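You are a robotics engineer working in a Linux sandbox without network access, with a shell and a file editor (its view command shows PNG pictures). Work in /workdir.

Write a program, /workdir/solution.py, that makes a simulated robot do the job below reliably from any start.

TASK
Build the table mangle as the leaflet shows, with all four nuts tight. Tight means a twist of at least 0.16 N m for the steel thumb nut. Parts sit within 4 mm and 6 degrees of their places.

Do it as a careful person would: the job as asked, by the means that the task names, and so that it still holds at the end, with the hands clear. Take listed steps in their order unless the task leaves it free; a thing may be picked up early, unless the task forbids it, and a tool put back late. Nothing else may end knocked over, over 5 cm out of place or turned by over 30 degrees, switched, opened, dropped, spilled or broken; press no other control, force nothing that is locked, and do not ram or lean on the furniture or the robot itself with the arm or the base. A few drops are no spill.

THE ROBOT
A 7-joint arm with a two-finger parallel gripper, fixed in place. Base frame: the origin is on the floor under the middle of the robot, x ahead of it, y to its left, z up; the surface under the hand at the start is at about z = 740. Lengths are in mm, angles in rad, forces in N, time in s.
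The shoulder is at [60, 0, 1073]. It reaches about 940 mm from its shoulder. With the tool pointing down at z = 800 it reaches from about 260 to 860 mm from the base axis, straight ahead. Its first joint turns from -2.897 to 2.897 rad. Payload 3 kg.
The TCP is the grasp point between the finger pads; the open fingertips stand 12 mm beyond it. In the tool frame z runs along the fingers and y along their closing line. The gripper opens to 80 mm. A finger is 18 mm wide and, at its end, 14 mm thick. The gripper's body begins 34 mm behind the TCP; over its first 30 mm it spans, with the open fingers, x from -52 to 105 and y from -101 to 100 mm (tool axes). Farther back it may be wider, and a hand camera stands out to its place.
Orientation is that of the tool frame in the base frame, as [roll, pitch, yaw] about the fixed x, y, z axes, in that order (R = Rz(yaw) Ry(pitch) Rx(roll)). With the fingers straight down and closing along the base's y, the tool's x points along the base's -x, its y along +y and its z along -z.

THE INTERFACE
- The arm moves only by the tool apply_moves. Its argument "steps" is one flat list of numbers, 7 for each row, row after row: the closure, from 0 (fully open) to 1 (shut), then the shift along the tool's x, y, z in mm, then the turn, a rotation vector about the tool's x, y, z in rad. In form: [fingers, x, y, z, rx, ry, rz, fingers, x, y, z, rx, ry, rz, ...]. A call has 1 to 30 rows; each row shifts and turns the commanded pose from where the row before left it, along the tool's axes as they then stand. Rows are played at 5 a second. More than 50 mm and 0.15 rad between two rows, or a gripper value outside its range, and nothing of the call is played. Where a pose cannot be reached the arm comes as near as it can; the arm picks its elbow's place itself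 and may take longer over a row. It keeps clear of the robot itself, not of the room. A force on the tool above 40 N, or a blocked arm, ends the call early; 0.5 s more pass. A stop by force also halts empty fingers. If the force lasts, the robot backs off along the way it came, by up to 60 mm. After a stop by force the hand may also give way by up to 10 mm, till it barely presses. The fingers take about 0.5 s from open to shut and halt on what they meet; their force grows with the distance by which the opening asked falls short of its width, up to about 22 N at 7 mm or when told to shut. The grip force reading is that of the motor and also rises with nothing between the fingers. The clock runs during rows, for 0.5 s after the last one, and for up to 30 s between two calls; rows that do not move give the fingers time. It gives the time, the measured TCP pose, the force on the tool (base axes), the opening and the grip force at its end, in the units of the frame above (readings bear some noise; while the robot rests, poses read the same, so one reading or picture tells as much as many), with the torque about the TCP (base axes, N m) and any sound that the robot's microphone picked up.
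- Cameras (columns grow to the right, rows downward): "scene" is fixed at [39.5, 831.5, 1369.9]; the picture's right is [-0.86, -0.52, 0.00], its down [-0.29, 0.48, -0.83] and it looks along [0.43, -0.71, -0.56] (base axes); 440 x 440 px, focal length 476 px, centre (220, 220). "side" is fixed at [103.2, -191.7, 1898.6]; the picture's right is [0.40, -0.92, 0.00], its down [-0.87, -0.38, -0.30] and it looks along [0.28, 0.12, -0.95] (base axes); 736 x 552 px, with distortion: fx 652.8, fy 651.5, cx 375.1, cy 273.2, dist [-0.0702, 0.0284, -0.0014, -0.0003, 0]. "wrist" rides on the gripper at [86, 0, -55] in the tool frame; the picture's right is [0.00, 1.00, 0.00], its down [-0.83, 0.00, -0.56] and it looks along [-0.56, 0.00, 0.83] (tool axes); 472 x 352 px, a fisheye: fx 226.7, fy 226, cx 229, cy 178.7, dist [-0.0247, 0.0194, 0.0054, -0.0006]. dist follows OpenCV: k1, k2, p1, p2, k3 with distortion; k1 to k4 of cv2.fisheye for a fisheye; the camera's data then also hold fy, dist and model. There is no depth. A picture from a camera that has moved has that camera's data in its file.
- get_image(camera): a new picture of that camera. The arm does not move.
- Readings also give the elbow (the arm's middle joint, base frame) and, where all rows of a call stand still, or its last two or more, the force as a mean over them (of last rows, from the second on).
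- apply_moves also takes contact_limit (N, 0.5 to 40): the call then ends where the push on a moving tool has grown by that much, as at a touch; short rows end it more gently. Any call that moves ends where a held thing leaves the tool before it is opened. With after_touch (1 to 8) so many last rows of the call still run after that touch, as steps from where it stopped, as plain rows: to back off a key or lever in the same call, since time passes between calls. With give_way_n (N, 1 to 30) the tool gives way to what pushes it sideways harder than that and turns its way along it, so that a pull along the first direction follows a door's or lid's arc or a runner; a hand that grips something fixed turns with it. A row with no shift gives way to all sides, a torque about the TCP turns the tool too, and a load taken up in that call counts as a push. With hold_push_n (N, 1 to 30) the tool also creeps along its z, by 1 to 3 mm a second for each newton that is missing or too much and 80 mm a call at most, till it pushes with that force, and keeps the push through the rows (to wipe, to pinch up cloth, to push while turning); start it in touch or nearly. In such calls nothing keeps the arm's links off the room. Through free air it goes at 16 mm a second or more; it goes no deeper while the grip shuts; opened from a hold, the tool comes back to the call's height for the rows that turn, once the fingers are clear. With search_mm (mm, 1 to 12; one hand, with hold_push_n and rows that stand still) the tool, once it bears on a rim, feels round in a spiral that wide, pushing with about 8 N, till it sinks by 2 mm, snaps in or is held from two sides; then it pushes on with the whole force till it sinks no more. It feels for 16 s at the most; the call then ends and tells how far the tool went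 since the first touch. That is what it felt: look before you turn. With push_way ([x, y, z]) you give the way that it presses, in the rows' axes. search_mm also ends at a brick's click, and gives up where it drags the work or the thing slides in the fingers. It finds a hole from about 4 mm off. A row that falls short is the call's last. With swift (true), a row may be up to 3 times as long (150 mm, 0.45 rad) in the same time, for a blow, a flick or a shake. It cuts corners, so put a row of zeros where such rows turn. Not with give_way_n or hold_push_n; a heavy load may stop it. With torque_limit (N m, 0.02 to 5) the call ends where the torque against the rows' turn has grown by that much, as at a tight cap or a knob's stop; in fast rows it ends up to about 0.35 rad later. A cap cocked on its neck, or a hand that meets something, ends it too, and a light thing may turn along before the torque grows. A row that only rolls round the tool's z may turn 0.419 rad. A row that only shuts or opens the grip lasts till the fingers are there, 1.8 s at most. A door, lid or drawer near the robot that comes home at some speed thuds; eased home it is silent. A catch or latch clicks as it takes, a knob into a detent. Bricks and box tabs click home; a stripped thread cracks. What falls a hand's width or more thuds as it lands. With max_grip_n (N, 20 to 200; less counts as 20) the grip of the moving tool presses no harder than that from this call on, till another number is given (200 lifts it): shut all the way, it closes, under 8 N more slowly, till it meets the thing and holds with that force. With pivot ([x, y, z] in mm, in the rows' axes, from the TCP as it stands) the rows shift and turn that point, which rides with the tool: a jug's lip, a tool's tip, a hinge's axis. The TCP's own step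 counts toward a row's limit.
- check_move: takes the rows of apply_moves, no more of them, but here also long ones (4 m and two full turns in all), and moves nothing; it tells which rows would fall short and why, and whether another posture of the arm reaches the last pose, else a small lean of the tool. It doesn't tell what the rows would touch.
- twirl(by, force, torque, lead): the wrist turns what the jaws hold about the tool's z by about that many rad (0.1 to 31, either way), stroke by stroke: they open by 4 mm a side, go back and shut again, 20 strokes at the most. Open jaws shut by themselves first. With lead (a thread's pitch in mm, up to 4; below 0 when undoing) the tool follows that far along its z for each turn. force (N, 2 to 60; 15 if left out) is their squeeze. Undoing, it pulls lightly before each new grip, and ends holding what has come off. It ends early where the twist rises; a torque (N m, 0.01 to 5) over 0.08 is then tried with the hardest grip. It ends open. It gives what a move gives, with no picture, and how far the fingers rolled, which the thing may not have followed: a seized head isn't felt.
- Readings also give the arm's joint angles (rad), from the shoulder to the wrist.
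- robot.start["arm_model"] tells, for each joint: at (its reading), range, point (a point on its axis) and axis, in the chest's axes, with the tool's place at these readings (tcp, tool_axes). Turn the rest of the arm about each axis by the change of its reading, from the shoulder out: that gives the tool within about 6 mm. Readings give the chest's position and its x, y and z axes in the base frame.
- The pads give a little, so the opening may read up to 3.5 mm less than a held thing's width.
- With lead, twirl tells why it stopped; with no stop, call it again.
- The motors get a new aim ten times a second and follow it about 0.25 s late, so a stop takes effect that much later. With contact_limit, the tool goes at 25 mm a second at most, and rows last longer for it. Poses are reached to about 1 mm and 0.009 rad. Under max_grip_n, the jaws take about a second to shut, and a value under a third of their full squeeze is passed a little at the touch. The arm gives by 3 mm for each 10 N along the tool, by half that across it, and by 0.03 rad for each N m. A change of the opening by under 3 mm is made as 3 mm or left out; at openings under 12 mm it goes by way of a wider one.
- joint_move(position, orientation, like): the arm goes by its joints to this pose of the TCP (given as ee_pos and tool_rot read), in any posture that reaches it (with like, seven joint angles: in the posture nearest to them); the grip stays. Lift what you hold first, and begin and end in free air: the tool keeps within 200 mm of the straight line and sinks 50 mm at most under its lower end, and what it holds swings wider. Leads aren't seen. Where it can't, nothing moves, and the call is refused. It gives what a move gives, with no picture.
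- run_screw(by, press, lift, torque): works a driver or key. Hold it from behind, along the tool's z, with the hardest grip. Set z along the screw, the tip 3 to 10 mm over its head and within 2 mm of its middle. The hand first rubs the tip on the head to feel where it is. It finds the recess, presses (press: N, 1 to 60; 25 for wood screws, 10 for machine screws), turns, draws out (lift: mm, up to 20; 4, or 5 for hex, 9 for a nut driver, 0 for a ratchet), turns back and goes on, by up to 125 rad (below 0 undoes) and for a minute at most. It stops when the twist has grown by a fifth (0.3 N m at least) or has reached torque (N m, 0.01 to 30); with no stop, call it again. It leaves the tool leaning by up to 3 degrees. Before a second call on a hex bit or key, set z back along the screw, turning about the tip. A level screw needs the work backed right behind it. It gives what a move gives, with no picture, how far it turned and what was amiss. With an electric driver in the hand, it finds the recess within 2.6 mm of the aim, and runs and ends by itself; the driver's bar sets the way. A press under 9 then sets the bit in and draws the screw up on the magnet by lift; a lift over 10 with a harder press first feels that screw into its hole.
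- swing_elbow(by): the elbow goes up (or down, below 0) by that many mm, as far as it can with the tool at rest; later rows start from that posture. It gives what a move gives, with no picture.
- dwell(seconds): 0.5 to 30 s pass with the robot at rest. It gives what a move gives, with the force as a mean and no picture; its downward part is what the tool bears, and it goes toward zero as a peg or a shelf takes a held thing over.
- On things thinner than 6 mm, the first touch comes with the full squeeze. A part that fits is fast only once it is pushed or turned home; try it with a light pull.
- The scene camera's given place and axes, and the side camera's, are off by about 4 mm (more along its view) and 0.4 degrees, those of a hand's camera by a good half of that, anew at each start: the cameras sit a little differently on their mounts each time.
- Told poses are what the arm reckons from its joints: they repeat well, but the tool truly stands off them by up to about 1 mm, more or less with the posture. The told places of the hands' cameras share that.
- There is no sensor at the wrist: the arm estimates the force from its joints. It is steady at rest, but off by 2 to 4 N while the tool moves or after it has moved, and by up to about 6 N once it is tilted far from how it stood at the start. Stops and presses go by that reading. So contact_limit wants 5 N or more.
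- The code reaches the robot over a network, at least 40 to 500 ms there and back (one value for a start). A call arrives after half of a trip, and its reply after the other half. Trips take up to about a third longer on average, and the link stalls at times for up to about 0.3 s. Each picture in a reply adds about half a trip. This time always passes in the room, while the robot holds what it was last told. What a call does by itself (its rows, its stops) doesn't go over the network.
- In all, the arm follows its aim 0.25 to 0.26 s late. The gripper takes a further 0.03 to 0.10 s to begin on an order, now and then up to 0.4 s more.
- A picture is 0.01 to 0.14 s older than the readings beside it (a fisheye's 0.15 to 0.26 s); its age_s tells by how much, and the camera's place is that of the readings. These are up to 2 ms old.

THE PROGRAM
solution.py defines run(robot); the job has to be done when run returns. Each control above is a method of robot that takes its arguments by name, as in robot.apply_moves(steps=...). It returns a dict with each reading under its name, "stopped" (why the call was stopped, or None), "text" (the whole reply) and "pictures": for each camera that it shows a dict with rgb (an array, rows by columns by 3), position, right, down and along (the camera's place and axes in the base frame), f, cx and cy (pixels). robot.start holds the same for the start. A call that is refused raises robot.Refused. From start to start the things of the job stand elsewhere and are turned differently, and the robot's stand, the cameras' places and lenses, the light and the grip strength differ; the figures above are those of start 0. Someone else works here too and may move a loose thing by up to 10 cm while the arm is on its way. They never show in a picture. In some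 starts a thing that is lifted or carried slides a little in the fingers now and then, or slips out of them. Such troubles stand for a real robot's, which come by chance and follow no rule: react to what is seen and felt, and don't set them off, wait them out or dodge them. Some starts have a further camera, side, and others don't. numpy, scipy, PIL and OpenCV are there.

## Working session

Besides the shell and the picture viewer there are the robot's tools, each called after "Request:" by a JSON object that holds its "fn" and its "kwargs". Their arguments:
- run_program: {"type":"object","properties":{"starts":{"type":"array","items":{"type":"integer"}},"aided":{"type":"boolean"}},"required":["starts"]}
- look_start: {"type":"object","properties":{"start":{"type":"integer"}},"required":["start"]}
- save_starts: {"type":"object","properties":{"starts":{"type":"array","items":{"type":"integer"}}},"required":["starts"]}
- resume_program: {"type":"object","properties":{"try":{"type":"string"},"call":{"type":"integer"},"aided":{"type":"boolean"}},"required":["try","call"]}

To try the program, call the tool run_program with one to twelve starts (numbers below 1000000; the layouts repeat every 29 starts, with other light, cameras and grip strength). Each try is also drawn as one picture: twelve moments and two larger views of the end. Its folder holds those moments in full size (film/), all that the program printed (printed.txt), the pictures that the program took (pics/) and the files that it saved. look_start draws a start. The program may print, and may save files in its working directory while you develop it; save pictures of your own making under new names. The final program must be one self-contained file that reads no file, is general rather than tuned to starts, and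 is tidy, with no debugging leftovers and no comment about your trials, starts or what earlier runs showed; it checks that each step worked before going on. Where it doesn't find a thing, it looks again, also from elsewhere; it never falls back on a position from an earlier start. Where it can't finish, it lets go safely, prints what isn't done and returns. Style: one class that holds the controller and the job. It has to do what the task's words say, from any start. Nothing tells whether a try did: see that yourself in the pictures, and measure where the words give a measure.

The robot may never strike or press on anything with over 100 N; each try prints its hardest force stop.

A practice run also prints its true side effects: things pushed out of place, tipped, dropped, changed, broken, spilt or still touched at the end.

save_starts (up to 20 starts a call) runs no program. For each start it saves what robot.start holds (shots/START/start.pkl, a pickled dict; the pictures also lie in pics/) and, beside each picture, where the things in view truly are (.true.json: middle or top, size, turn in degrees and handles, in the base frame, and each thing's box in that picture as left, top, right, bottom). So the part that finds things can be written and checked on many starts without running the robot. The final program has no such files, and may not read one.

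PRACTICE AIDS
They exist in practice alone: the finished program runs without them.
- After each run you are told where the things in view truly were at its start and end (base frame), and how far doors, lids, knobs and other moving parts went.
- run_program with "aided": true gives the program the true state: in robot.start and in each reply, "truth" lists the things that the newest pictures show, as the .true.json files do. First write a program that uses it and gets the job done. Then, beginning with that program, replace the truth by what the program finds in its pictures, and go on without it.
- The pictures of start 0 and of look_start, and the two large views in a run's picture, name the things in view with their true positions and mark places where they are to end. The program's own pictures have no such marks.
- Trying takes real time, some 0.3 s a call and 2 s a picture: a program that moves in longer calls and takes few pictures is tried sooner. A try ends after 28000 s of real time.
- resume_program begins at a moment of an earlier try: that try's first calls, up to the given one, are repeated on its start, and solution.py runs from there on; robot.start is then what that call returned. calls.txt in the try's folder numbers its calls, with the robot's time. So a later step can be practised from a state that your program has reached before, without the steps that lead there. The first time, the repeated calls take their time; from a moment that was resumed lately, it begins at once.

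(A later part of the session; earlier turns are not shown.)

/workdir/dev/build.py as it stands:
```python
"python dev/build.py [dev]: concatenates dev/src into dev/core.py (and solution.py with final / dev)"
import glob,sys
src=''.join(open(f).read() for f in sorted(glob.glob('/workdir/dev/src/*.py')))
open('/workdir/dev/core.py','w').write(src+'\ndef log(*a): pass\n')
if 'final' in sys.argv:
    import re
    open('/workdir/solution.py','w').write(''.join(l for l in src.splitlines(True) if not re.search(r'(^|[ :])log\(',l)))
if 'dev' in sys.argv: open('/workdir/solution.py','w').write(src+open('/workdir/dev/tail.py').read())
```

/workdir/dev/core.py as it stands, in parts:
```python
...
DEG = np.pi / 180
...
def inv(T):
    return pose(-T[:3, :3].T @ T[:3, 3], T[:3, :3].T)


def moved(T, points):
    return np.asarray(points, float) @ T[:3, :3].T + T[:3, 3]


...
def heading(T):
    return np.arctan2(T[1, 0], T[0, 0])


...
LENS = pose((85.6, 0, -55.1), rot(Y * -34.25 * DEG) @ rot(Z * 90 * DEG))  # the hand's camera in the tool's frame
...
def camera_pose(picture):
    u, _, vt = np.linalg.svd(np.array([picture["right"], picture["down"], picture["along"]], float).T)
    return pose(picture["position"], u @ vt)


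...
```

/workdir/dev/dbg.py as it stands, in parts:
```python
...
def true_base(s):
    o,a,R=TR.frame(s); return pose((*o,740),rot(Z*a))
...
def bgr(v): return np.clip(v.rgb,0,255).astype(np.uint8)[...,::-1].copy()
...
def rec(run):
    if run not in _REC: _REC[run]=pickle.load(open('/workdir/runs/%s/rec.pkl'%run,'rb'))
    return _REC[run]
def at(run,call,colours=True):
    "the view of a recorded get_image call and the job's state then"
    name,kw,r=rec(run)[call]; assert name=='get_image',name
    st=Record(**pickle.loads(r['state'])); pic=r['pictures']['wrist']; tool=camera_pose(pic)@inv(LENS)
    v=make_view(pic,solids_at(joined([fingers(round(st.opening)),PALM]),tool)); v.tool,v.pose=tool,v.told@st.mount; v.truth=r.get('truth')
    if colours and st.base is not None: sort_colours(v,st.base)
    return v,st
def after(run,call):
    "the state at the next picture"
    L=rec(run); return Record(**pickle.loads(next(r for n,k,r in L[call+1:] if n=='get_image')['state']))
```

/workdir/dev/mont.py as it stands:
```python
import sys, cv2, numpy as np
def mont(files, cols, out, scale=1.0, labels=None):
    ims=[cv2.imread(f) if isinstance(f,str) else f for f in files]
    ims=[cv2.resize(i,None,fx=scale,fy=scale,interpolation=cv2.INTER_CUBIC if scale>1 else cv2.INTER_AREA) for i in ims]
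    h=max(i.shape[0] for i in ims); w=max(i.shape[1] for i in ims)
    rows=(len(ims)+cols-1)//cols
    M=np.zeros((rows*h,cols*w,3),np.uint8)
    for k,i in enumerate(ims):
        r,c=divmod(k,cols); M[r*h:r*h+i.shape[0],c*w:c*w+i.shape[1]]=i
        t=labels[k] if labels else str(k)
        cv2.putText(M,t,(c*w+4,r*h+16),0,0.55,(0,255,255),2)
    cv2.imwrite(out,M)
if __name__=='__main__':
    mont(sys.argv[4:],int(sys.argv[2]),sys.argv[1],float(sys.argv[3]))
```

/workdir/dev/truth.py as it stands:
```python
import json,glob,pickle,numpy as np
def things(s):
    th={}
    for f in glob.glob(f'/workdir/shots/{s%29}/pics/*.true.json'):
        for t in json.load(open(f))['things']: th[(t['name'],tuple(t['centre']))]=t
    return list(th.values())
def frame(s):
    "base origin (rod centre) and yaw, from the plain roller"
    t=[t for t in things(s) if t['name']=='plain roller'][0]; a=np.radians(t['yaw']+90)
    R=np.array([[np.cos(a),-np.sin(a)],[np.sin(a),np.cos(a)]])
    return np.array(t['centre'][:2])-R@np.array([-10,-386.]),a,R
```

```bash
cd /workdir; python - <<'E'
import sys; sys.path.insert(0,'/workdir/dev')
from dbg import *
L=rec('024_start333')
for i in (397,398,399): print(i,L[i][2]['text'],'\n')
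L=rec('024_start327')
for i in (77,78): print(i,L[i][1] if i==78 else '',L[i][2]['text'],'\n')
print(L[0][0], type(L[0][2]), [k for k in L[0][2]])
E
```

```text
397 clock: 678.5
ee_pos: [330.1, 618.7, 756.6]
tool_rot: [-3.142, -0.005, -1.702]
wrist_force: [0.1, -0.9, 0.5]
wrist_torque: [0.07, -0.11, 0.21]
gripper_width: 33.9
grasp_force: 0.0
joint angles: [0.759, 0.922, 0.452, 1.627, -0.552, 0.73, 0.037]
elbow: [250.1, 229.8, 1205.0]
joints allow a turn about the tool's z of: [2.793, -3.84]
chest position: [0.1, -0.2, 1073.1]
chest axes: [[1.0, 0.0, 0.0], [0.0, 1.0, 0.0], [0.0, 0.0, 1.0]] 

398 clock: 679.8
ee_pos: [330.1, 618.7, 758.2]
tool_rot: [3.14, 0.003, -1.702]
wrist_force: [0.0, -0.5, 2.1]
mean force: [-0.1, -0.53, 1.69]
wrist_torque: [0.02, -0.04, 0.2]
gripper_width: 16.1
grasp_force: 19.1
joint angles: [0.756, 0.918, 0.454, 1.632, -0.552, 0.719, 0.035]
elbow: [250.9, 229.0, 1206.0]
joints allow a turn about the tool's z of: [2.793, -3.84]
chest position: [0.1, -0.3, 1073.1]
chest axes: [[1.0, 0.0, 0.0], [0.0, 1.0, 0.0001], [0.0, -0.0001, 1.0]]
stops so far: 1, the hardest at 40 N
stopped in row 1: the force on the tool passed its limit at 40 N (the readings are from after the stop); the commanded pose is now the measured one 

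399 clock: 681.2
ee_pos: [330.5, 618.6, 787.7]
tool_rot: [3.14, 0.002, -1.7]
wrist_force: [-0.4, 0.9, 1.0]
wrist_torque: [-0.08, -0.17, -0.1]
gripper_width: 15.7
grasp_force: 18.2
joint angles: [0.737, 0.859, 0.478, 1.658, -0.527, 0.756, 0.023]
elbow: [247.0, 221.2, 1224.0]
joints allow a turn about the tool's z of: [2.793, -3.84]
chest position: [0.1, -0.2, 1073.1]
chest axes: [[1.0, 0.0, 0.0], [0.0, 1.0, 0.0], [0.0, 0.0, 1.0]]
stops so far: 1, the hardest at 40 N 

77  clock: 127.1
ee_pos: [462.3, -235.9, 820.5]
tool_rot: [-3.14, -0.014, 2.356]
wrist_force: [-1.2, 0.1, 0.7]
mean force: [-1.17, -0.07, 0.72]
wrist_torque: [-0.04, -0.16, 0.14]
gripper_width: 30.5
grasp_force: 0.1
joint angles: [-1.054, 0.309, 0.469, 2.485, -0.344, 0.415, 0.501]
elbow: [175.0, -125.9, 1352.0]
joints allow a turn about the tool's z of: [2.618, -4.712]
chest position: [-0.1, -0.0, 1073.1]
chest axes: [[1.0, 0.0, 0.0], [0.0, 1.0, 0.0], [0.0, 0.0, 1.0]] 

78 {'steps': [0.6125, 0.10345218709335313, 0.014933919295344822, -9.582763296712415, 0.0, 0.0, 0.0, 0.6125, 0.10345218709335313, 0.014933919295373244, -9.5827632967123, 0.0, 0.0, 0.0, 0.6125, 0.10345218709335313, 0.014933919295344822, -9.582763296712415, 0.0, 0.0, 0.0, 0.6125, 0.10345218709335313, 0.014933919295373244, -9.582763296712415, 0.0, 0.0, 0.0, 0.6125, 0.10345218709335313, 0.014933919295344822, -9.5827632967123, 0.0, 0.0, 0.0, 0.6125, 0.10345218709335313, 0.014933919295373244, -9.582763296712415, 0.0, 0.0, 0.0, 0.6125, 0.10345218709335313, 0.014933919295344822, -9.582763296712415, 0.0, 0.0, 0.0, 0.6125, 0.10345218709335313, 0.014933919295373244, -9.5827632967123, 0.0, 0.0, 0.0, 0.6125, 0.10345218709335313, 0.014933919295344822, -9.582763296712415, 0.0, 0.0, 0.0, 0.6125, 0.10345218709329629, 0.014933919295373244, -9.582763296712415, 0.0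, 0.0, 0.0, 0.6125, 0.10345218709335313, 0.014933919295373244, -9.5827632967123, 0.0, 0.0, 0.0, 0.6125, 0.10345218709335313, 0.014933919295344822, -9.5827632967123, 0.0, 0.0, 0.0, 0.6125, 0.0, 0.0, 0.0, 0.0, 0.0, 0.0]} clock: 128.5
ee_pos: [461.9, -235.4, 842.9]
tool_rot: [3.142, -0.023, 2.356]
wrist_force: [-1.2, 1.8, 0.8]
wrist_torque: [-0.19, -0.07, 0.06]
gripper_width: 30.5
grasp_force: 0.1
joint angles: [-1.091, 0.243, 0.522, 2.494, -0.255, 0.473, 0.435]
elbow: [164.0, -110.0, 1362.9]
joints allow a turn about the tool's z of: [1.745, -4.712]
chest position: [-0.1, -0.0, 1073.1]
chest axes: [[1.0, 0.0, 0.0], [0.0, 1.0, 0.0001], [0.0, -0.0001, 1.0]]
stops so far: 1, the hardest at 40 N
stopped in row 4: the force on the tool passed its limit at 40 N (the readings are from after the stop); the commanded pose is now the measured one 

start <class 'dict'> ['stopped', 'text', 'clock', 'ee_pos', 'tool_rot', 'wrist_force', 'wrist_torque', 'gripper_width', 'grasp_force', 'joint angles', 'elbow', 'chest position', 'chest axes', 'truth', 'pictures', 'arm_model']
```

```bash
cd /workdir; grep -n "STEP 2 \|STEP 3 " runs/024_start328/log.txt; awk '/STEP 2 /,/STEP 3 /' runs/024_start328/log.txt | cut -c1-200 | sed 's/  */ /g'; for r in runs/024*; do echo $r; awk '/STEP 2 /,/STEP 3 /' $r/log.txt | grep "laid at\|seat " | cut -c1-150| sed 's/  */ /g'; done
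```

```text
129:[137] STEP 2 drip pan clock 222.5
165:[172] STEP 3 crank roller clock 288.7
[137] STEP 2 drip pan clock 222.5
[137] TAKE drip pan [-179.6 109.8 8.7] w 60.0 74 lean 0 cost 0.5
[138] play 3 {} None [516.2 243.9 977.1] [-0.4 -0.1 0.8] 74.1 [1.1, -0.8, 1.6]
[140] play 15 {} None [320. 265.1 815.4] [-0.5 1. 1.4] 74.1 [1.2, 0.2, 2.0]
[142] hover 0.96 0.67 [-1.5 0.7 -0.1]
[143] play 4 {} None [319. 265.6 792.3] [0. 0.8 0.4] 74.1 [0.8, 0.1, 1.3]
[144] play 2 {} None [318.9 265.5 792.4] [-0.1 0.7 0.5] 74.1 [0.8, 0.2, 1.3]
[145] play 2 {} None [318.9 264.4 792.1] [-0.1 -0.4 0.2] 74.1 [0.8, 0.7, 0.9]
[146] play 10 {'contact_limit': 12} None [319.1 264.9 758.6] [ 0.1 0.1 -0.3] 74.1 [1.9, -1.0, 2.1]
[147] play 5 {'contact_limit': 10} None [319.4 264.6 753.6] [ 0.4 -0.2 -0.3] 74.1 [1.7, 0.1, 2.2]
[148] play 3 {'max_grip_n': 200} None [319. 265.1 753.8] [ 0. 0.3 -0.1] 59.7 [1.7, -0.4, 2.6]
[149] play 5 {} None [319.2 264.2 784.2] [ 0.2 -0.6 0.3] 59.7 [1.8, -0.2, -2.4]
[151] play 15 {} None [524.6 313.2 937.9] [-0.4 -0.6 0.7] 59.7 [0.6, 0.4, -0.5]
[152] hold 0.66 n115 [ 0.1 0.1 -1.1] [-0. -0.7 -0.1]
[152] slid 0.69 n117 [ 0.7 0. -1.2] [ 0. -0.8 -0.1]
[152] base 0.76 n11 [-0.2 -0.2 -0. ]
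[153] play 2 {} None [524.2 313.6 936.1] [-0.5 -0.2 -0.1] 59.7 [0.7, -0.2, 0.3]
[154] play 30 {'contact_limit': 12} None [525.3 313.3 846.8] [ 0.6 -0.5 0.7] 59.7 [1.7, 0.3, -0.2]
[155] play 17 {'contact_limit': 12} None [525.7 313.6 799. ] [ 1. -0.2 0.8] 59.7 [0.9, 0.2, 1.0]
[156] hold 0.67 n115 [-0. 0. -0.3] [ 0. 0.1 -0.1]
[156] slid 0.67 n115 [-0. 0. -0.3] [ 0. 0.1 -0.1]
[156] base 0.77 n55 [ 0.1 -0.5 -0.1]
[157] play 2 {} None [525.6 313.5 795.2] [ 0.5 -0. 0.5] 59.7 [0.6, 0.3, 0.7]
[158] play 2 {} None [525.6 313.4 795.3] [ 0.5 -0.1 0.6] 59.7 [0.7, 0.3, 0.6]
[159] play 2 {} None [525.6 313.4 794.8] [ 0.5 -0.1 0.1] 59.7 [0.5, 0.3, 0.2]
[160] play 20 {'contact_limit': 10} None [526.4 313.4 768.7] [ 1.3 -0.1 2. ] 59.7 [-0.2, -0.1, 6.4]
[160] laid at 2.0 [ 1.3 -0.1 4. ]
[161] play 3 {} None [526.3 313.3 768.7] [ 1.2 -0.2 2. ] 66.9 [1.0, 0.8, 1.6]
[162] play 12 {} None [526.5 312.8 876.1] [ 1.4 -0.7 -0.6] 66.9 [0.7, -0.4, 0.6]
[163] play 3 {} None [526.5 312.8 876.1] [ 1.4 -0.7 -0.6] 79.8 [0.6, -0.5, 0.5]
[165] play 14 {} None [487.2 274.3 974.5] [ 0.9 -0.5 -0.8] 79.8 [0.8, 1.0, -0.2]
[166] seat 0.72 first 0.62 rest 0.72 n77 [-2.1 -6.6 13.1] 1.3 deg match 0.3
[168] play 15 {} None [490. 349. 974.1] [ 0.3 -0. -1.2] 79.8 [0.2, -1.0, 1.0]
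[169] seat 0.75 first 0.64 rest 0.75 n150 [ 0.7 -3. 4.2] 1.0 deg match 0.1
[171] play 28 {} None [561.3 278. 974.4] [ 0.8 -0.4 -0.9] 79.8 [1.0, 1.4, 0.1]
[172] seat 0.68 first 0.68 rest 0.73 n223 [0.5 0.2 0.3] 1.2 deg match 0.1
[172] STEP 3 crank roller clock 288.7
runs/024_start320
[192] laid at 1.0 [-0.7 0. 1.3]
[198] seat 0.61 first 0.61 rest 0.61 n77 [-0.6 -0.4 0.4] 1.3 deg match 0.0
runs/024_start321
[158] laid at 0.0 [-0.3 -0.3 1. ]
[164] seat 0.83 first 0.83 rest 0.78 n77 [ 0.2 -0.1 -0.2] 0.4 deg match 0.2
runs/024_start323
[202] laid at 0.0 [ 0.5 -0.1 1. ]
[208] seat 0.64 first 0.64 rest 0.66 n77 [-0.1 -0.9 -0.1] 0.3 deg match 0.0
runs/024_start324
[145] laid at 2.0 [0.6 0.3 5.1]
[149] laid at 2.0 [ 0.2 -0.4 1.4]
[155] seat 0.68 first 0.68 rest 0.63 n77 [-0.4 -0.8 0.5] 1.1 deg match 0.1
runs/024_start326
[179] laid at 1.0 [ 0.1 -0.2 1.2]
[185] seat 0.72 first 0.72 rest 0.68 n77 [-0.1 -0.6 -0.2] 0.3 deg match 0.2
runs/024_start327
[127] laid at 2.0 [-0. -0.5 1.5]
[133] seat 0.77 first 0.77 rest 0.70 n77 [ 0.3 -0.8 0.1] 0.3 deg match 0.0
runs/024_start328
[160] laid at 2.0 [ 1.3 -0.1 4. ]
[166] seat 0.72 first 0.62 rest 0.72 n77 [-2.1 -6.6 13.1] 1.3 deg match 0.3
[169] seat 0.75 first 0.64 rest 0.75 n150 [ 0.7 -3. 4.2] 1.0 deg match 0.1
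[172] seat 0.68 first 0.68 rest 0.73 n223 [0.5 0.2 0.3] 1.2 deg match 0.1
runs/024_start331
[141] laid at 1.0 [-0.6 -0.1 0.8]
[147] seat 0.70 first 0.70 rest 0.68 n77 [-0. -0.5 0.5] 0.6 deg match 0.1
runs/024_start333
[142] laid at 1.0 [ 0.3 -0.3 4.5]
[146] laid at 1.0 [-0.2 0.8 1. ]
[152] seat 0.68 first 0.68 rest 0.62 n77 [-0.2 0.6 -0.2] 0.6 deg match 0.0
runs/024_start336
runs/024_start342
[176] laid at 1.0 [0.4 0.2 2.5]
[182] seat 0.87 first 0.87 rest 0.80 n77 [ 0.7 -0.2 -0.4] 0.5 deg match 0.2
runs/024_start345
[142] laid at 0.0 [ 0.2 -0.6 1.3]
[148] seat 0.62 first 0.62 rest 0.60 n77 [-0.3 -1.3 0.9] 1.3 deg match 0.1
```

```bash
cd /workdir; ls runs/024_start328 runs/024_start328/film; cat runs/024_start328/*.txt | grep -i "pan" | grep -v "^\[" | head
```

```text
runs/024_start328:
calls.txt
film
film.png
log.txt
pics
printed.txt
rec.pkl
solution.py

runs/024_start328/film:
00_0s.png
01_57s.png
02_107s.png
03_177s.png
04_282s.png
05_398s.png
06_614s.png
07_801s.png
08_1010s.png
09_1264s.png
10_1515s.png
11_1827s.png
```

```bash
cd /workdir; cat > dev/t50.py <<'E'
from dbg import *
run='024_start328'
ims=[]
for c in (156,166,169,172):
    v,st=at(run,c)
    print(c,[ (t['name'],t['centre'],t.get('tilt'),t['yaw']) for t in v.truth if t['name']=='drip pan'])
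    B=st.base
    t=[t for t in v.truth if t['name']=='drip pan'][0]
    print('  in base frame',moved(inv(B),t['centre']),heading(B)/DEG, moved(inv(true_base(328%29)),t['centre']))
    ims.append(cv2.resize(bgr(v),None,fx=2,fy=2,interpolation=cv2.INTER_CUBIC))
cv2.imwrite('/workdir/view/a.png',np.vstack([np.hstack(ims[:2]),np.hstack(ims[2:])]))
E
python dev/t50.py
```

```text
156 [('drip pan', [528.0, 313.0, 794.0], 0, 135.0)]
  in base frame [ 1.57 -2.53 53.7 ] 45.06354180356922 [ 0.61 -2.04 54.  ]
166 [('drip pan', [528.0, 313.0, 764.0], 2, 135.0)]
  in base frame [ 1.57 -2.53 23.7 ] 45.06354180356922 [ 0.61 -2.04 24.  ]
169 [('drip pan', [528.0, 313.0, 764.0], 2, 135.0)]
  in base frame [ 1.57 -2.53 23.7 ] 45.06354180356922 [ 0.61 -2.04 24.  ]
172 [('drip pan', [528.0, 313.0, 764.0], 2, 135.0)]
  in base frame [ 1.57 -2.53 23.7 ] 45.06354180356922 [ 0.61 -2.04 24.  ]
```

View /workdir/view/a.png

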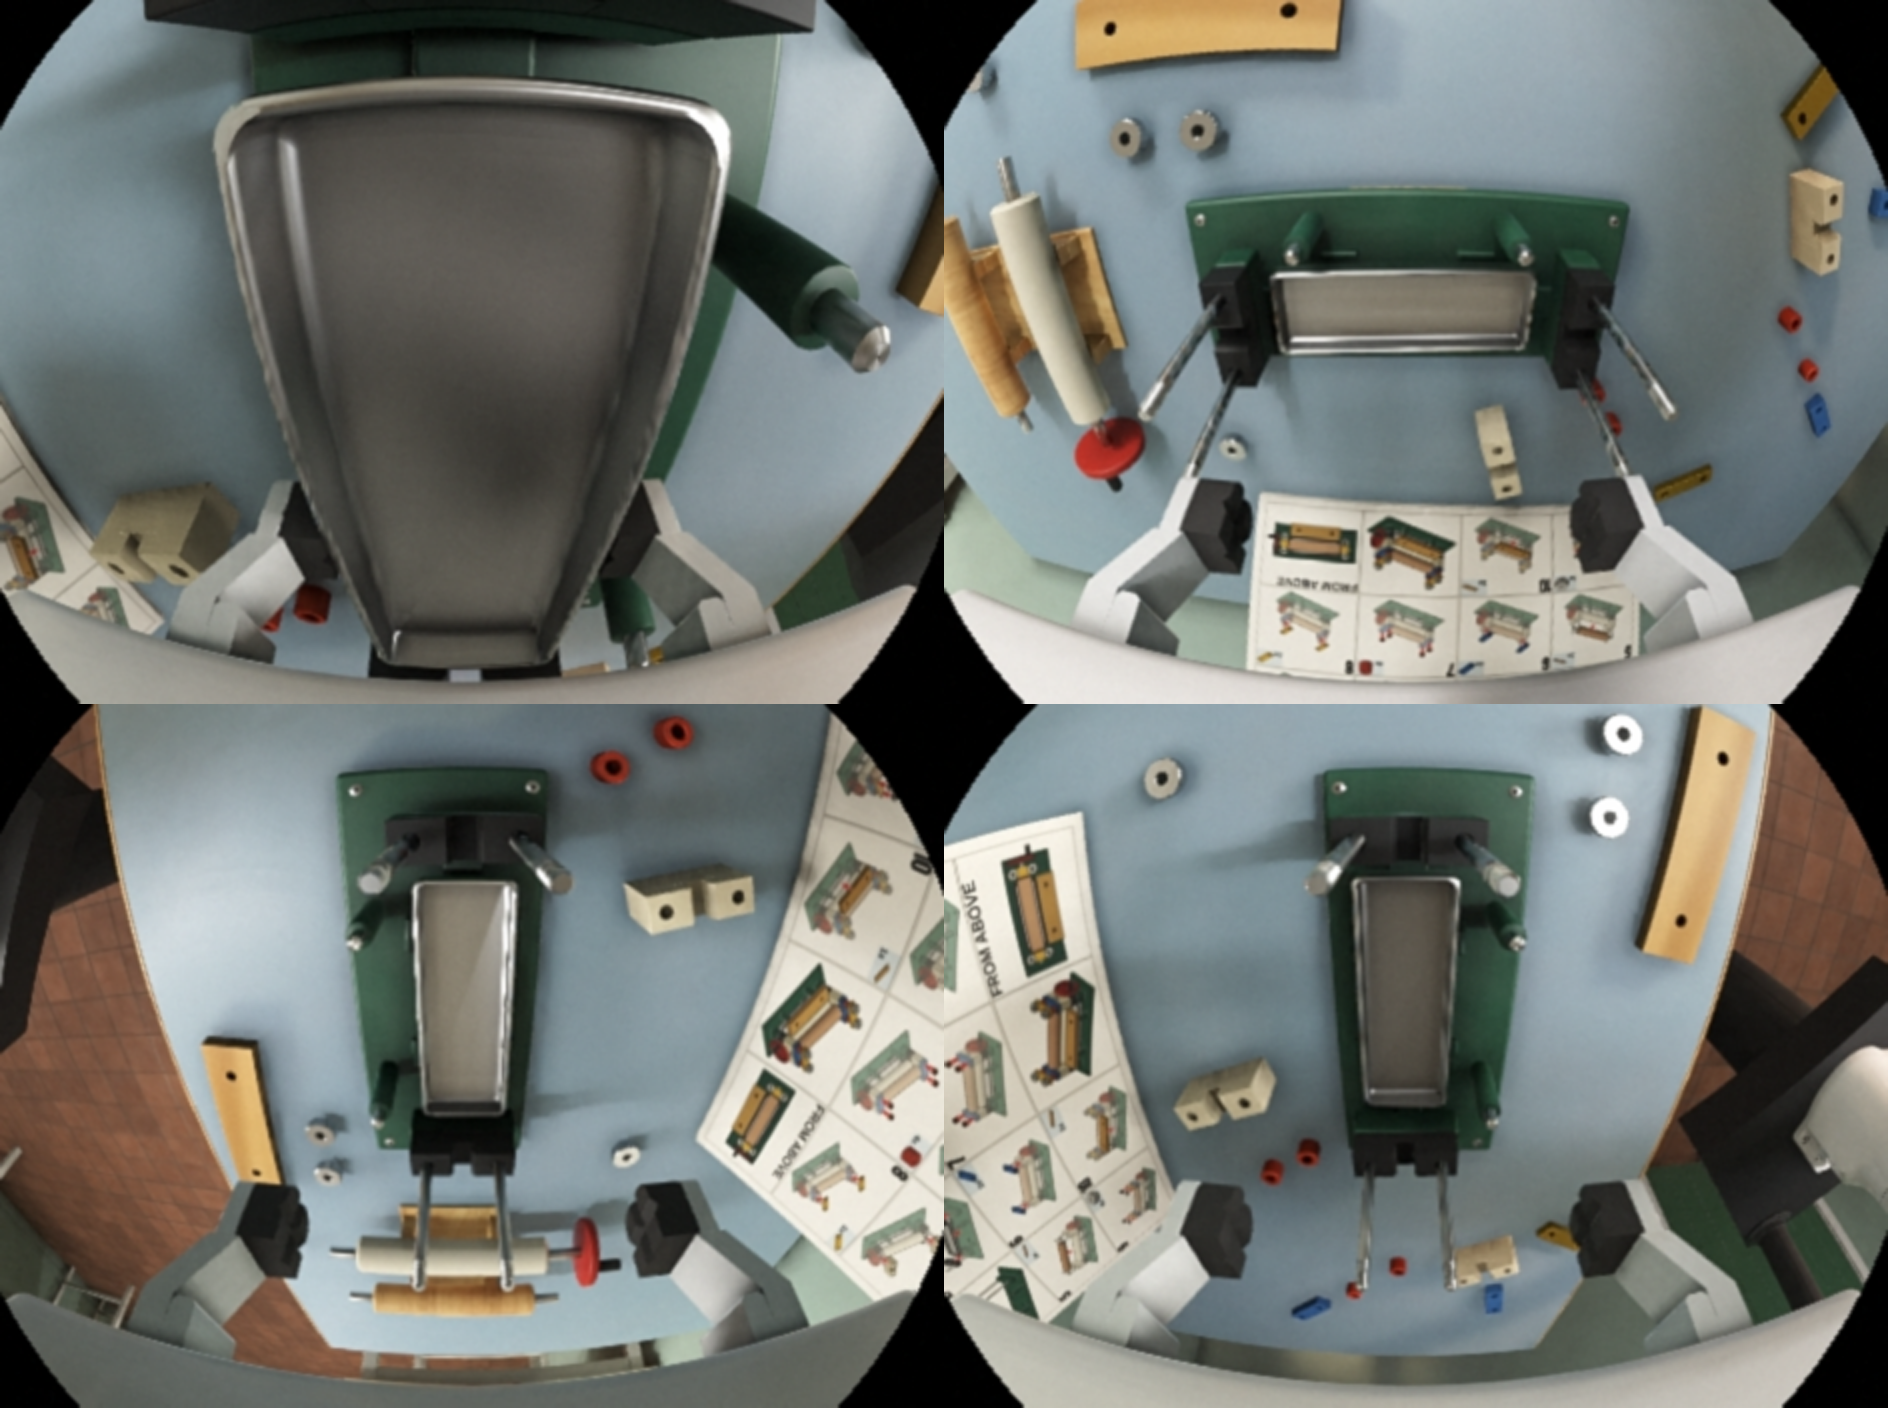

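```bash
cd /workdir; cat > dev/t51.py <<'E'
from dbg import *
import re
for run in sorted(os.path.basename(p) for p in glob.glob('/workdir/runs/02[2-4]_*')):
    L=rec(run); out=[]
    for i,(n,k,r) in enumerate(L):
        if n=='get_image' and 'state' in r and r.get('truth'):
            st=Record(**pickle.loads(r['state']))
            if st.held and st.held.kind=='drip pan':
                t=[t for t in r['truth'] if t['name']=='drip pan']
                if not t: continue
                s2=after(run,i)
                if not s2.held: 
                    est=st.held.pose
                else: est=s2.held.pose
                tool=camera_pose(r['pictures']['wrist'])@inv(LENS)
                tr=moved(inv(tool),t[0]['centre'])
                out.append('%d est %s true %s d %s tilt %s'%(i,est[:3,3].round(1),tr.round(1),(est[:3,3]-tr).round(1),t[0].get('tilt')))
    print(run,*out,sep='\n   ')
    _ = core
    del _REC_[run] if False else None
E
sed -i '/_ = core/d; /del _REC_/d' dev/t51.py; echo "    import dbg; dbg._REC.clear()" >> dev/t51.py; python dev/t51.py
```

```text
022_start300
   188 est [-2.6  0.3  4. ] true [11.4  0.2  5.1] d [-14.1   0.1  -1.1] tilt 0
   193 est [-4.8  0.1  3.5] true [12.   0.6  3.7] d [-16.8  -0.5  -0.1] tilt 10
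   199 est [-4.8  0.1  3.5] true [11.2  0.8  0.2] d [-15.9  -0.7   3.3] tilt 18
   221 est [0.5 0.1 4.9] true [16.7  0.3  5.1] d [-16.2  -0.2  -0.2] tilt 0
   225 est [ 2.   0.3 -0.5] true [16.9  0.5  2.4] d [-14.9  -0.2  -2.9] tilt 10
   230 est [ 2.   0.3 -0.5] true [17.2  0.5  0.5] d [-15.2  -0.3  -1. ] tilt 10
   261 est [0.7 0.3 4.8] true [-0.6  0.4  7.2] d [ 1.3 -0.1 -2.4] tilt 1
   265 est [0.7 0.2 4.8] true [-1.   0.7  7.3] d [ 1.7 -0.5 -2.5] tilt 1
   270 est [0.7 0.2 4.8] true [-1.2  0.8  6.5] d [ 2.  -0.5 -1.7] tilt 2
022_start301
   148 est [0.5 0.4 4.2] true [ 1.1 -0.6  4.4] d [-0.6  1.  -0.2] tilt 0
   154 est [0.5 0.4 4.2] true [ 0.8 -0.8  4.7] d [-0.3  1.2 -0.5] tilt 0
022_start303
   132 est [0.3 0.2 4.8] true [ 0.3 -0.9  4.6] d [0.1 1.1 0.2] tilt 0
   138 est [0.3 0.2 4.8] true [ 0.6 -1.   4.5] d [-0.3  1.1  0.3] tilt 0
022_start306
   130 est [0.3 0.1 4.8] true [0.  0.1 4.8] d [ 0.2  0.  -0. ] tilt 0
   134 est [0.3 0.1 4.8] true [ 1.1 -0.   4.2] d [-0.8  0.1  0.5] tilt 1
022_start308
   183 est [-0.4  0.1  4.1] true [-1.4 -0.8  5.7] d [ 1.   1.  -1.7] tilt 0
   187 est [-0.4  0.1  4.1] true [-1.9 -0.7  5.8] d [ 1.4  0.9 -1.8] tilt 1
022_start309
   182 est [1.2 0.4 4.9] true [ 1.8 -1.3  6.1] d [-0.6  1.6 -1.3] tilt 0
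   187 est [1.2 0.4 4.9] true [ 2.5 -0.9  6.2] d [-1.3  1.3 -1.4] tilt 2
022_start310
   135 est [-0.8 -0.   5.3] true [-1.1  0.4  5.3] d [ 0.4 -0.4  0. ] tilt 0
   139 est [-0.8 -0.   5.3] true [-1.2  0.4  5.5] d [ 0.4 -0.4 -0.2] tilt 0
022_start311
   196 est [ 0.1 -0.4  3.5] true [-0.9 -0.1  4.6] d [ 1.  -0.3 -1.1] tilt 0
   200 est [ 0.1 -0.4  3.5] true [-1.1  0.5  5.2] d [ 1.2 -0.9 -1.7] tilt 1
022_start312
   194 est [0.2 0.2 4.6] true [1.5 0.4 5.6] d [-1.3 -0.1 -1. ] tilt 1
   200 est [0.2 0.2 4.6] true [1.6 0.6 5.2] d [-1.4 -0.3 -0.6] tilt 0Traceback (most recent call last):
  File "/workdir/dev/t51.py", line 11, in <module>
    s2=after(run,i)
  File "/workdir/dev/dbg.py", line 89, in after
    L=rec(run); return Record(**pickle.loads(next(r for n,k,r in L[call+1:] if n=='get_image')['state']))
                                             ~~~~^^^^^^^^^^^^^^^^^^^^^^^^^^^^^^^^^^^^^^^^^^^^^
StopIteration
```

```bash
cd /workdir; cat dev/src/c_vision.py
```

```text
# ---------------------------------------------------------------- pictures

def camera_pose(picture):
    u, _, vt = np.linalg.svd(np.array([picture["right"], picture["down"], picture["along"]], float).T)
    return pose(picture["position"], u @ vt)


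def make_view(picture, hand=None):
    """A picture with its camera. `told` is the camera's pose as told, `pose` the best knowledge of it."""
    told = camera_pose(picture)
    return Record(rgb=cv2.GaussianBlur(picture["rgb"].astype(np.float32), (0, 0), 0.6), told=told, pose=told, hand=hand,
                  focal=np.array([picture["f"], picture.get("fy", picture["f"])]), fisheye=picture.get("model") == "fisheye",
                  centre=np.array([picture["cx"], picture["cy"]]), dist=np.array(picture.get("dist", [0] * 4), float))


def project(view, points, camera=None):
    """Pixels of points; those outside the lens's field land far outside the picture."""
    q = moved(inv(view.pose if camera is None else camera), points)
    off = np.hypot(q[..., 0], q[..., 1]) + 1e-9
    angle = np.arctan2(off, q[..., 2])
    if view.fisheye:
        radius = angle * np.polyval([*view.dist[::-1], 1], np.minimum(angle, 1.3) ** 2)
    else:
        radius = np.tan(np.minimum(angle, 1.4))
    return q[..., :2] * (radius / off)[..., None] * view.focal + view.centre


def rays(view, pixels):
    m = (np.asarray(pixels, float) - view.centre) / view.focal
    radius = np.linalg.norm(m, axis=-1, keepdims=True) + 1e-9
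    angle = radius if view.fisheye else np.arctan(radius)
    for _ in range(4 if view.fisheye else 0):
        angle = radius / np.polyval([*view.dist[::-1], 1], angle ** 2)
    return np.concatenate([m / radius * np.sin(angle), np.cos(angle)], -1) @ view.pose[:3, :3].T


def on_level(view, pixels, z):
    """Where the rays of pixels meet a level plane."""
    way, eye = rays(view, pixels), view.pose[:3, 3]
    return eye + way * ((z - eye[2]) / np.minimum(way[..., 2], -1e-3))[..., None]


def in_frame(view, pixels, border=3):
    ok = ((pixels > border) & (pixels < np.array(view.rgb.shape[1::-1]) - 1 - border)).all(-1)
    return ok & (np.linalg.norm((pixels - view.centre) / view.focal, axis=-1) < 1.0)


def sample(image, pixels):
    grid = np.asarray(pixels, np.float32)
    values = cv2.remap(image, grid.reshape(len(grid), -1, 2), None, cv2.INTER_LINEAR, borderMode=cv2.BORDER_REPLICATE)
    return values.reshape(grid.shape[:-1] + image.shape[2:])


def visible_edges(shape, T, view, others):
    """The edge points of a shape at T that the view shows, in the shape's frame, with their normals in the picture."""
    rows, eye = shape.edges, moved(inv(T), view.pose[:3, 3])
    core, tangent, a, b, radius = rows[:, :3], rows[:, 3:6], rows[:, 6:9], rows[:, 9:12], rows[:, 14]
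    distance = np.linalg.norm(eye - core, axis=1)
    to_eye = (eye - core) / distance[:, None]
    facing = np.c_[(a * to_eye).sum(1), (b * to_eye).sum(1)]
    flank = ~a.any(1)
    outline = flank | ((facing > 0).sum(1) == 1)
    out = unit(np.cross(tangent, to_eye))
    out *= np.where(flank | ((out * (a + b)).sum(1) > 0), 1, -1)[:, None]
    across = eye - core - ((eye - core) * tangent).sum(1, keepdims=True) * tangent
    graze = np.minimum(radius / (np.linalg.norm(across, axis=1) + 1e-9), 0.9)[:, None]
    points = core + radius[:, None] * (out * np.sqrt(1 - graze ** 2) + unit(across) * graze)
    face_width = np.where(facing > 0, facing * rows[:, 12:14] * (view.focal[0] / distance)[:, None], 99).min(1)
    weight = np.where(outline | (a == b).all(1), 1.0, 0.5) * np.where(face_width < 2.5, 0.3, 1)
    world = moved(T, points)
    pixels = project(view, world)
    step = project(view, moved(T, points + 0.5 * tangent)) - pixels
    keep = np.flatnonzero((outline | (facing > 0).all(1) & (radius == 0)) & in_frame(view, pixels))
    keep = keep[~hidden(shape.solids, eye, points[keep] + 1.5 * to_eye[keep], -0.3)]
    cover = [s for s in (others, view.hand) if s is not None]
    if cover:
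        keep = keep[~hidden(joined(cover), view.pose[:3, 3], moved(T, points[keep] + 3 * to_eye[keep]), 0.7)]
    weight *= np.minimum(np.linalg.norm(step, axis=1) * 2 / (view.focal[0] / distance), 1)
    return Record(view=view, points=points[keep], pixels=pixels[keep], weight=weight[keep], outline=outline[keep],
                  normal=unit(step[keep, ::-1] * (1, -1)))


def edge_profiles(seen, reach):
    """The contrast across each edge point, at half pixel steps from -reach to reach, between 0 and 1."""
    offsets = np.arange(-reach - 0.5, reach + 1, 0.5)
    line = seen.pixels[:, None] + offsets[:, None] * seen.normal[:, None]
    sideways = seen.normal[:, None, ::-1] * (1, -1)
    colour = sum(sample(seen.view.rgb, line + k * sideways) for k in (-1, 0, 1)) / 3
    contrast = np.linalg.norm(colour[:, 2:] - colour[:, :-2], axis=2) / (cv2.blur(colour.mean(2), (15, 1))[:, 1:-1] + 30)
    return offsets[1:-1], contrast / (contrast + 0.08)


def nearest_edges(seen, reach):
    """For each edge point, the offset of the best edge near it and that edge's strength."""
    offsets, strength = edge_profiles(seen, np.ceil(reach))
    left, mid, right = strength[:, :-2], strength[:, 1:-1], strength[:, 2:]
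    merit = np.where((mid >= left) & (mid > right), mid * np.exp(-0.5 * (offsets[1:-1] / reach) ** 2), 0)
    row, best = np.arange(len(mid)), merit.argmax(1)
    left, mid, right = left[row, best], mid[row, best], right[row, best]
    offset = offsets[1:-1][best] + 0.25 * (right - left) / np.maximum(2 * mid - left - right, 1e-6)
    found = merit[row, best] > 0
    return np.where(found, offset, 0), np.where(found, np.clip((mid - 0.25) / 0.35, 0, 1), 0)


def fit(shape, start, views, spread, axes=np.eye(3), others=None, search=0, mount=None):
    """Lays a shape's edges on those of the pictures.

    `spread` is how far the pose may be off: shifts along and turns about `axes`. With `search`, poses that lie up to
    that many pixels away are tried first. With `mount`, the cameras' common correction is fitted as well.
    Returns the pose, the share of its edges that were found, their number, and the correction."""
    spread = np.r_[spread, np.zeros(6) if mount is None else (2.5, 2.5, 2.5, 0.005, 0.005, 0.005)]
    free = np.flatnonzero(spread)

    def state(values):
        step = np.zeros(12)
        step[free] = values * spread[free]
        T = pose(start[:3, 3] + axes @ step[:3], rot(axes @ step[3:6]) @ start[:3, :3])
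        return T, None if mount is None else nudged(mount, step[6:])

    def offsets(values, sights):
        T, correction = state(values)
        cameras = [None if mount is None else s.view.told @ correction for s in sights]
        return np.concatenate([((project(s.view, moved(T, s.points), c) - s.pixels) * s.normal).sum(1)
                               for s, c in zip(sights, cameras)])

    def look(values):
        T, correction = state(values)
        for view in views if mount is not None else ():
            view.pose = view.told @ correction
        sights = [s for s in (visible_edges(shape, T, view, others) for view in views) if len(s.points)]
        if sum(len(s.points) for s in sights) < 10:
            return None, None, None
        slope = np.array([offsets(values + 0.01 * e, sights) for e in np.eye(len(free))]).T / 0.01
        return sights, slope, np.concatenate([s.weight for s in sights])

    values, draws = np.zeros(len(free)), np.random.default_rng(0)
    lost = Record(pose=start, score=0.0, count=0, mount=mount)
    for width in (1.0, 0.35) if search else ():
        sights, slope, weight = look(values)
        if sights is None:
            return lost
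        strength = np.concatenate([edge_profiles(s, search)[1] for s in sights])
        strength = cv2.GaussianBlur(np.pad(strength ** 2, ((0, 0), (2, 2))), (5, 1), 1.0)
        trials = np.r_[[0 * values], draws.normal(0, width, (400 * len(free), len(free)))]
        column = np.clip(np.rint(2 * (trials @ slope.T + search) + 2).astype(int), 0, strength.shape[1] - 1)
        merit = strength[np.arange(len(weight)), column] @ weight / weight.sum()
        values = values + trials[np.argmax(merit - 0.004 * ((values + trials) ** 2).sum(1))]
    for reach in (3.0, 2.0, 1.5, 1.5):
        sights, slope, weight = look(values)
        if sights is None:
            return lost
        offset, strength = np.concatenate([nearest_edges(s, reach) for s in sights], axis=1)
        step = np.zeros(len(free))
        for tolerance in (reach, reach / 2, reach / 3):
            trust = weight * strength / (1 + ((offset - slope @ step) / tolerance) ** 2) ** 2
            step = np.linalg.solve(slope.T * trust @ slope + np.eye(len(free)), slope.T @ (trust * offset) - values)
        values = values + step
    agree = strength * np.exp(-0.5 * ((offset - slope @ step) / 0.8) ** 2)
    T, correction = state(values)
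    for view in views if mount is not None else ():
        view.pose = view.told @ correction
    return Record(pose=T, score=agree @ weight / weight.sum(), count=weight.sum(), mount=correction)
```

```bash
cd /workdir; cat dev/build.py dev/tail.py; ls dev; head -5 runs/024_start328/calls.txt; sed -n 158,163p runs/024_start328/calls.txt
```

```text
"python dev/build.py [dev]: concatenates dev/src into dev/core.py (and solution.py with final / dev)"
import glob,sys
src=''.join(open(f).read() for f in sorted(glob.glob('/workdir/dev/src/*.py')))
open('/workdir/dev/core.py','w').write(src+'\ndef log(*a): pass\n')
if 'final' in sys.argv:
    import re
    open('/workdir/solution.py','w').write(''.join(l for l in src.splitlines(True) if not re.search(r'(^|[ :])log\(',l)))
if 'dev' in sys.argv: open('/workdir/solution.py','w').write(src+open('/workdir/dev/tail.py').read())


# ---- dev recorder
import pickle, traceback, time
np.set_printoptions(suppress=True, precision=1, linewidth=200)
CALLS=[0]
def log(*a): print('[%d]'%CALLS[0],*a,flush=True)
class Recorder:
    def __init__(s, robot):
        s.robot=robot; s.start=robot.start; s.Refused=robot.Refused; s.log=[('start',{},robot.start)]; s.job=None
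    def __getattr__(s, name):
        def call(**kw):
            r=getattr(s.robot,name)(**kw); CALLS[0]+=1
            if name=='get_image' and s.job is not None:
                j=s.job; r['state']=pickle.dumps({k:getattr(j,k) for k in ('mount','base','fixed','loose','held','opening')})
            s.log.append((name,kw,r)); return r
        return call
def run(robot):
    rec=Recorder(robot); t0=time.time()
    import contextlib
    try:
        with open('log.txt','w') as f, contextlib.redirect_stdout(f):
            rec.job=MangleBuilder(rec)
            try: rec.job.run()
            except Exception: traceback.print_exc(file=f)
    finally: pickle.dump(rec.log,open('rec.pkl','wb'))
    L=open('log.txt').read().split('\n')
    print('calls',CALLS[0],'real %.0f cpu %.0f'%(time.time()-t0,time.process_time()),*[l[:110] for l in L if l.startswith(('Gave','Not b','Trace')) or 'Done' in l or 'Error' in l],sep=' | ')
__pycache__
bak
bars.pkl
build.py
colstat.py
core.py
dbg.py
dry.py
dry_a.txt
dry_b.txt
e21.py
ed.py
exp_full.py
fk.py
g_job_old.py
last.py
leaf.py
lg.sh
lib.py
mkcache.py
mont.py
o.png
o2.png
p1.py
p2.py
post.npy
src
t1.py
t10.py
t11.py
t12.py
t13.py
t14.py
t15.py
t16.py
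t17.py
t18.py
t19.py
t2.py
t20.py
t21.py
t22.py
t23.py
t24.py
t25.py
t3.py
t30.py
t31.py
t32.py
t33.py
t34.py
t35.py
t36.py
t37.py
t38.py
t39.py
t4.py
t40.py
t41.py
t42.py
t43.py
t5.py
t50.py
t51.py
t52.py
t53.py
t54.py
t55.py
t56.py
t57.py
t58.py
t59.py
t6.py
t7.py
t8.py
t9.py
tab.py
tail.py
truth.py
1 0.3 s check_move
2 2.5 s apply_moves
3 2.6 s get_image
4 3.1 s check_move
5 4.7 s apply_moves
158 257.9 s apply_moves
159 258.9 s apply_moves
160 263.4 s apply_moves
161 265.7 s apply_moves
162 268.6 s apply_moves
163 270.0 s apply_moves
```

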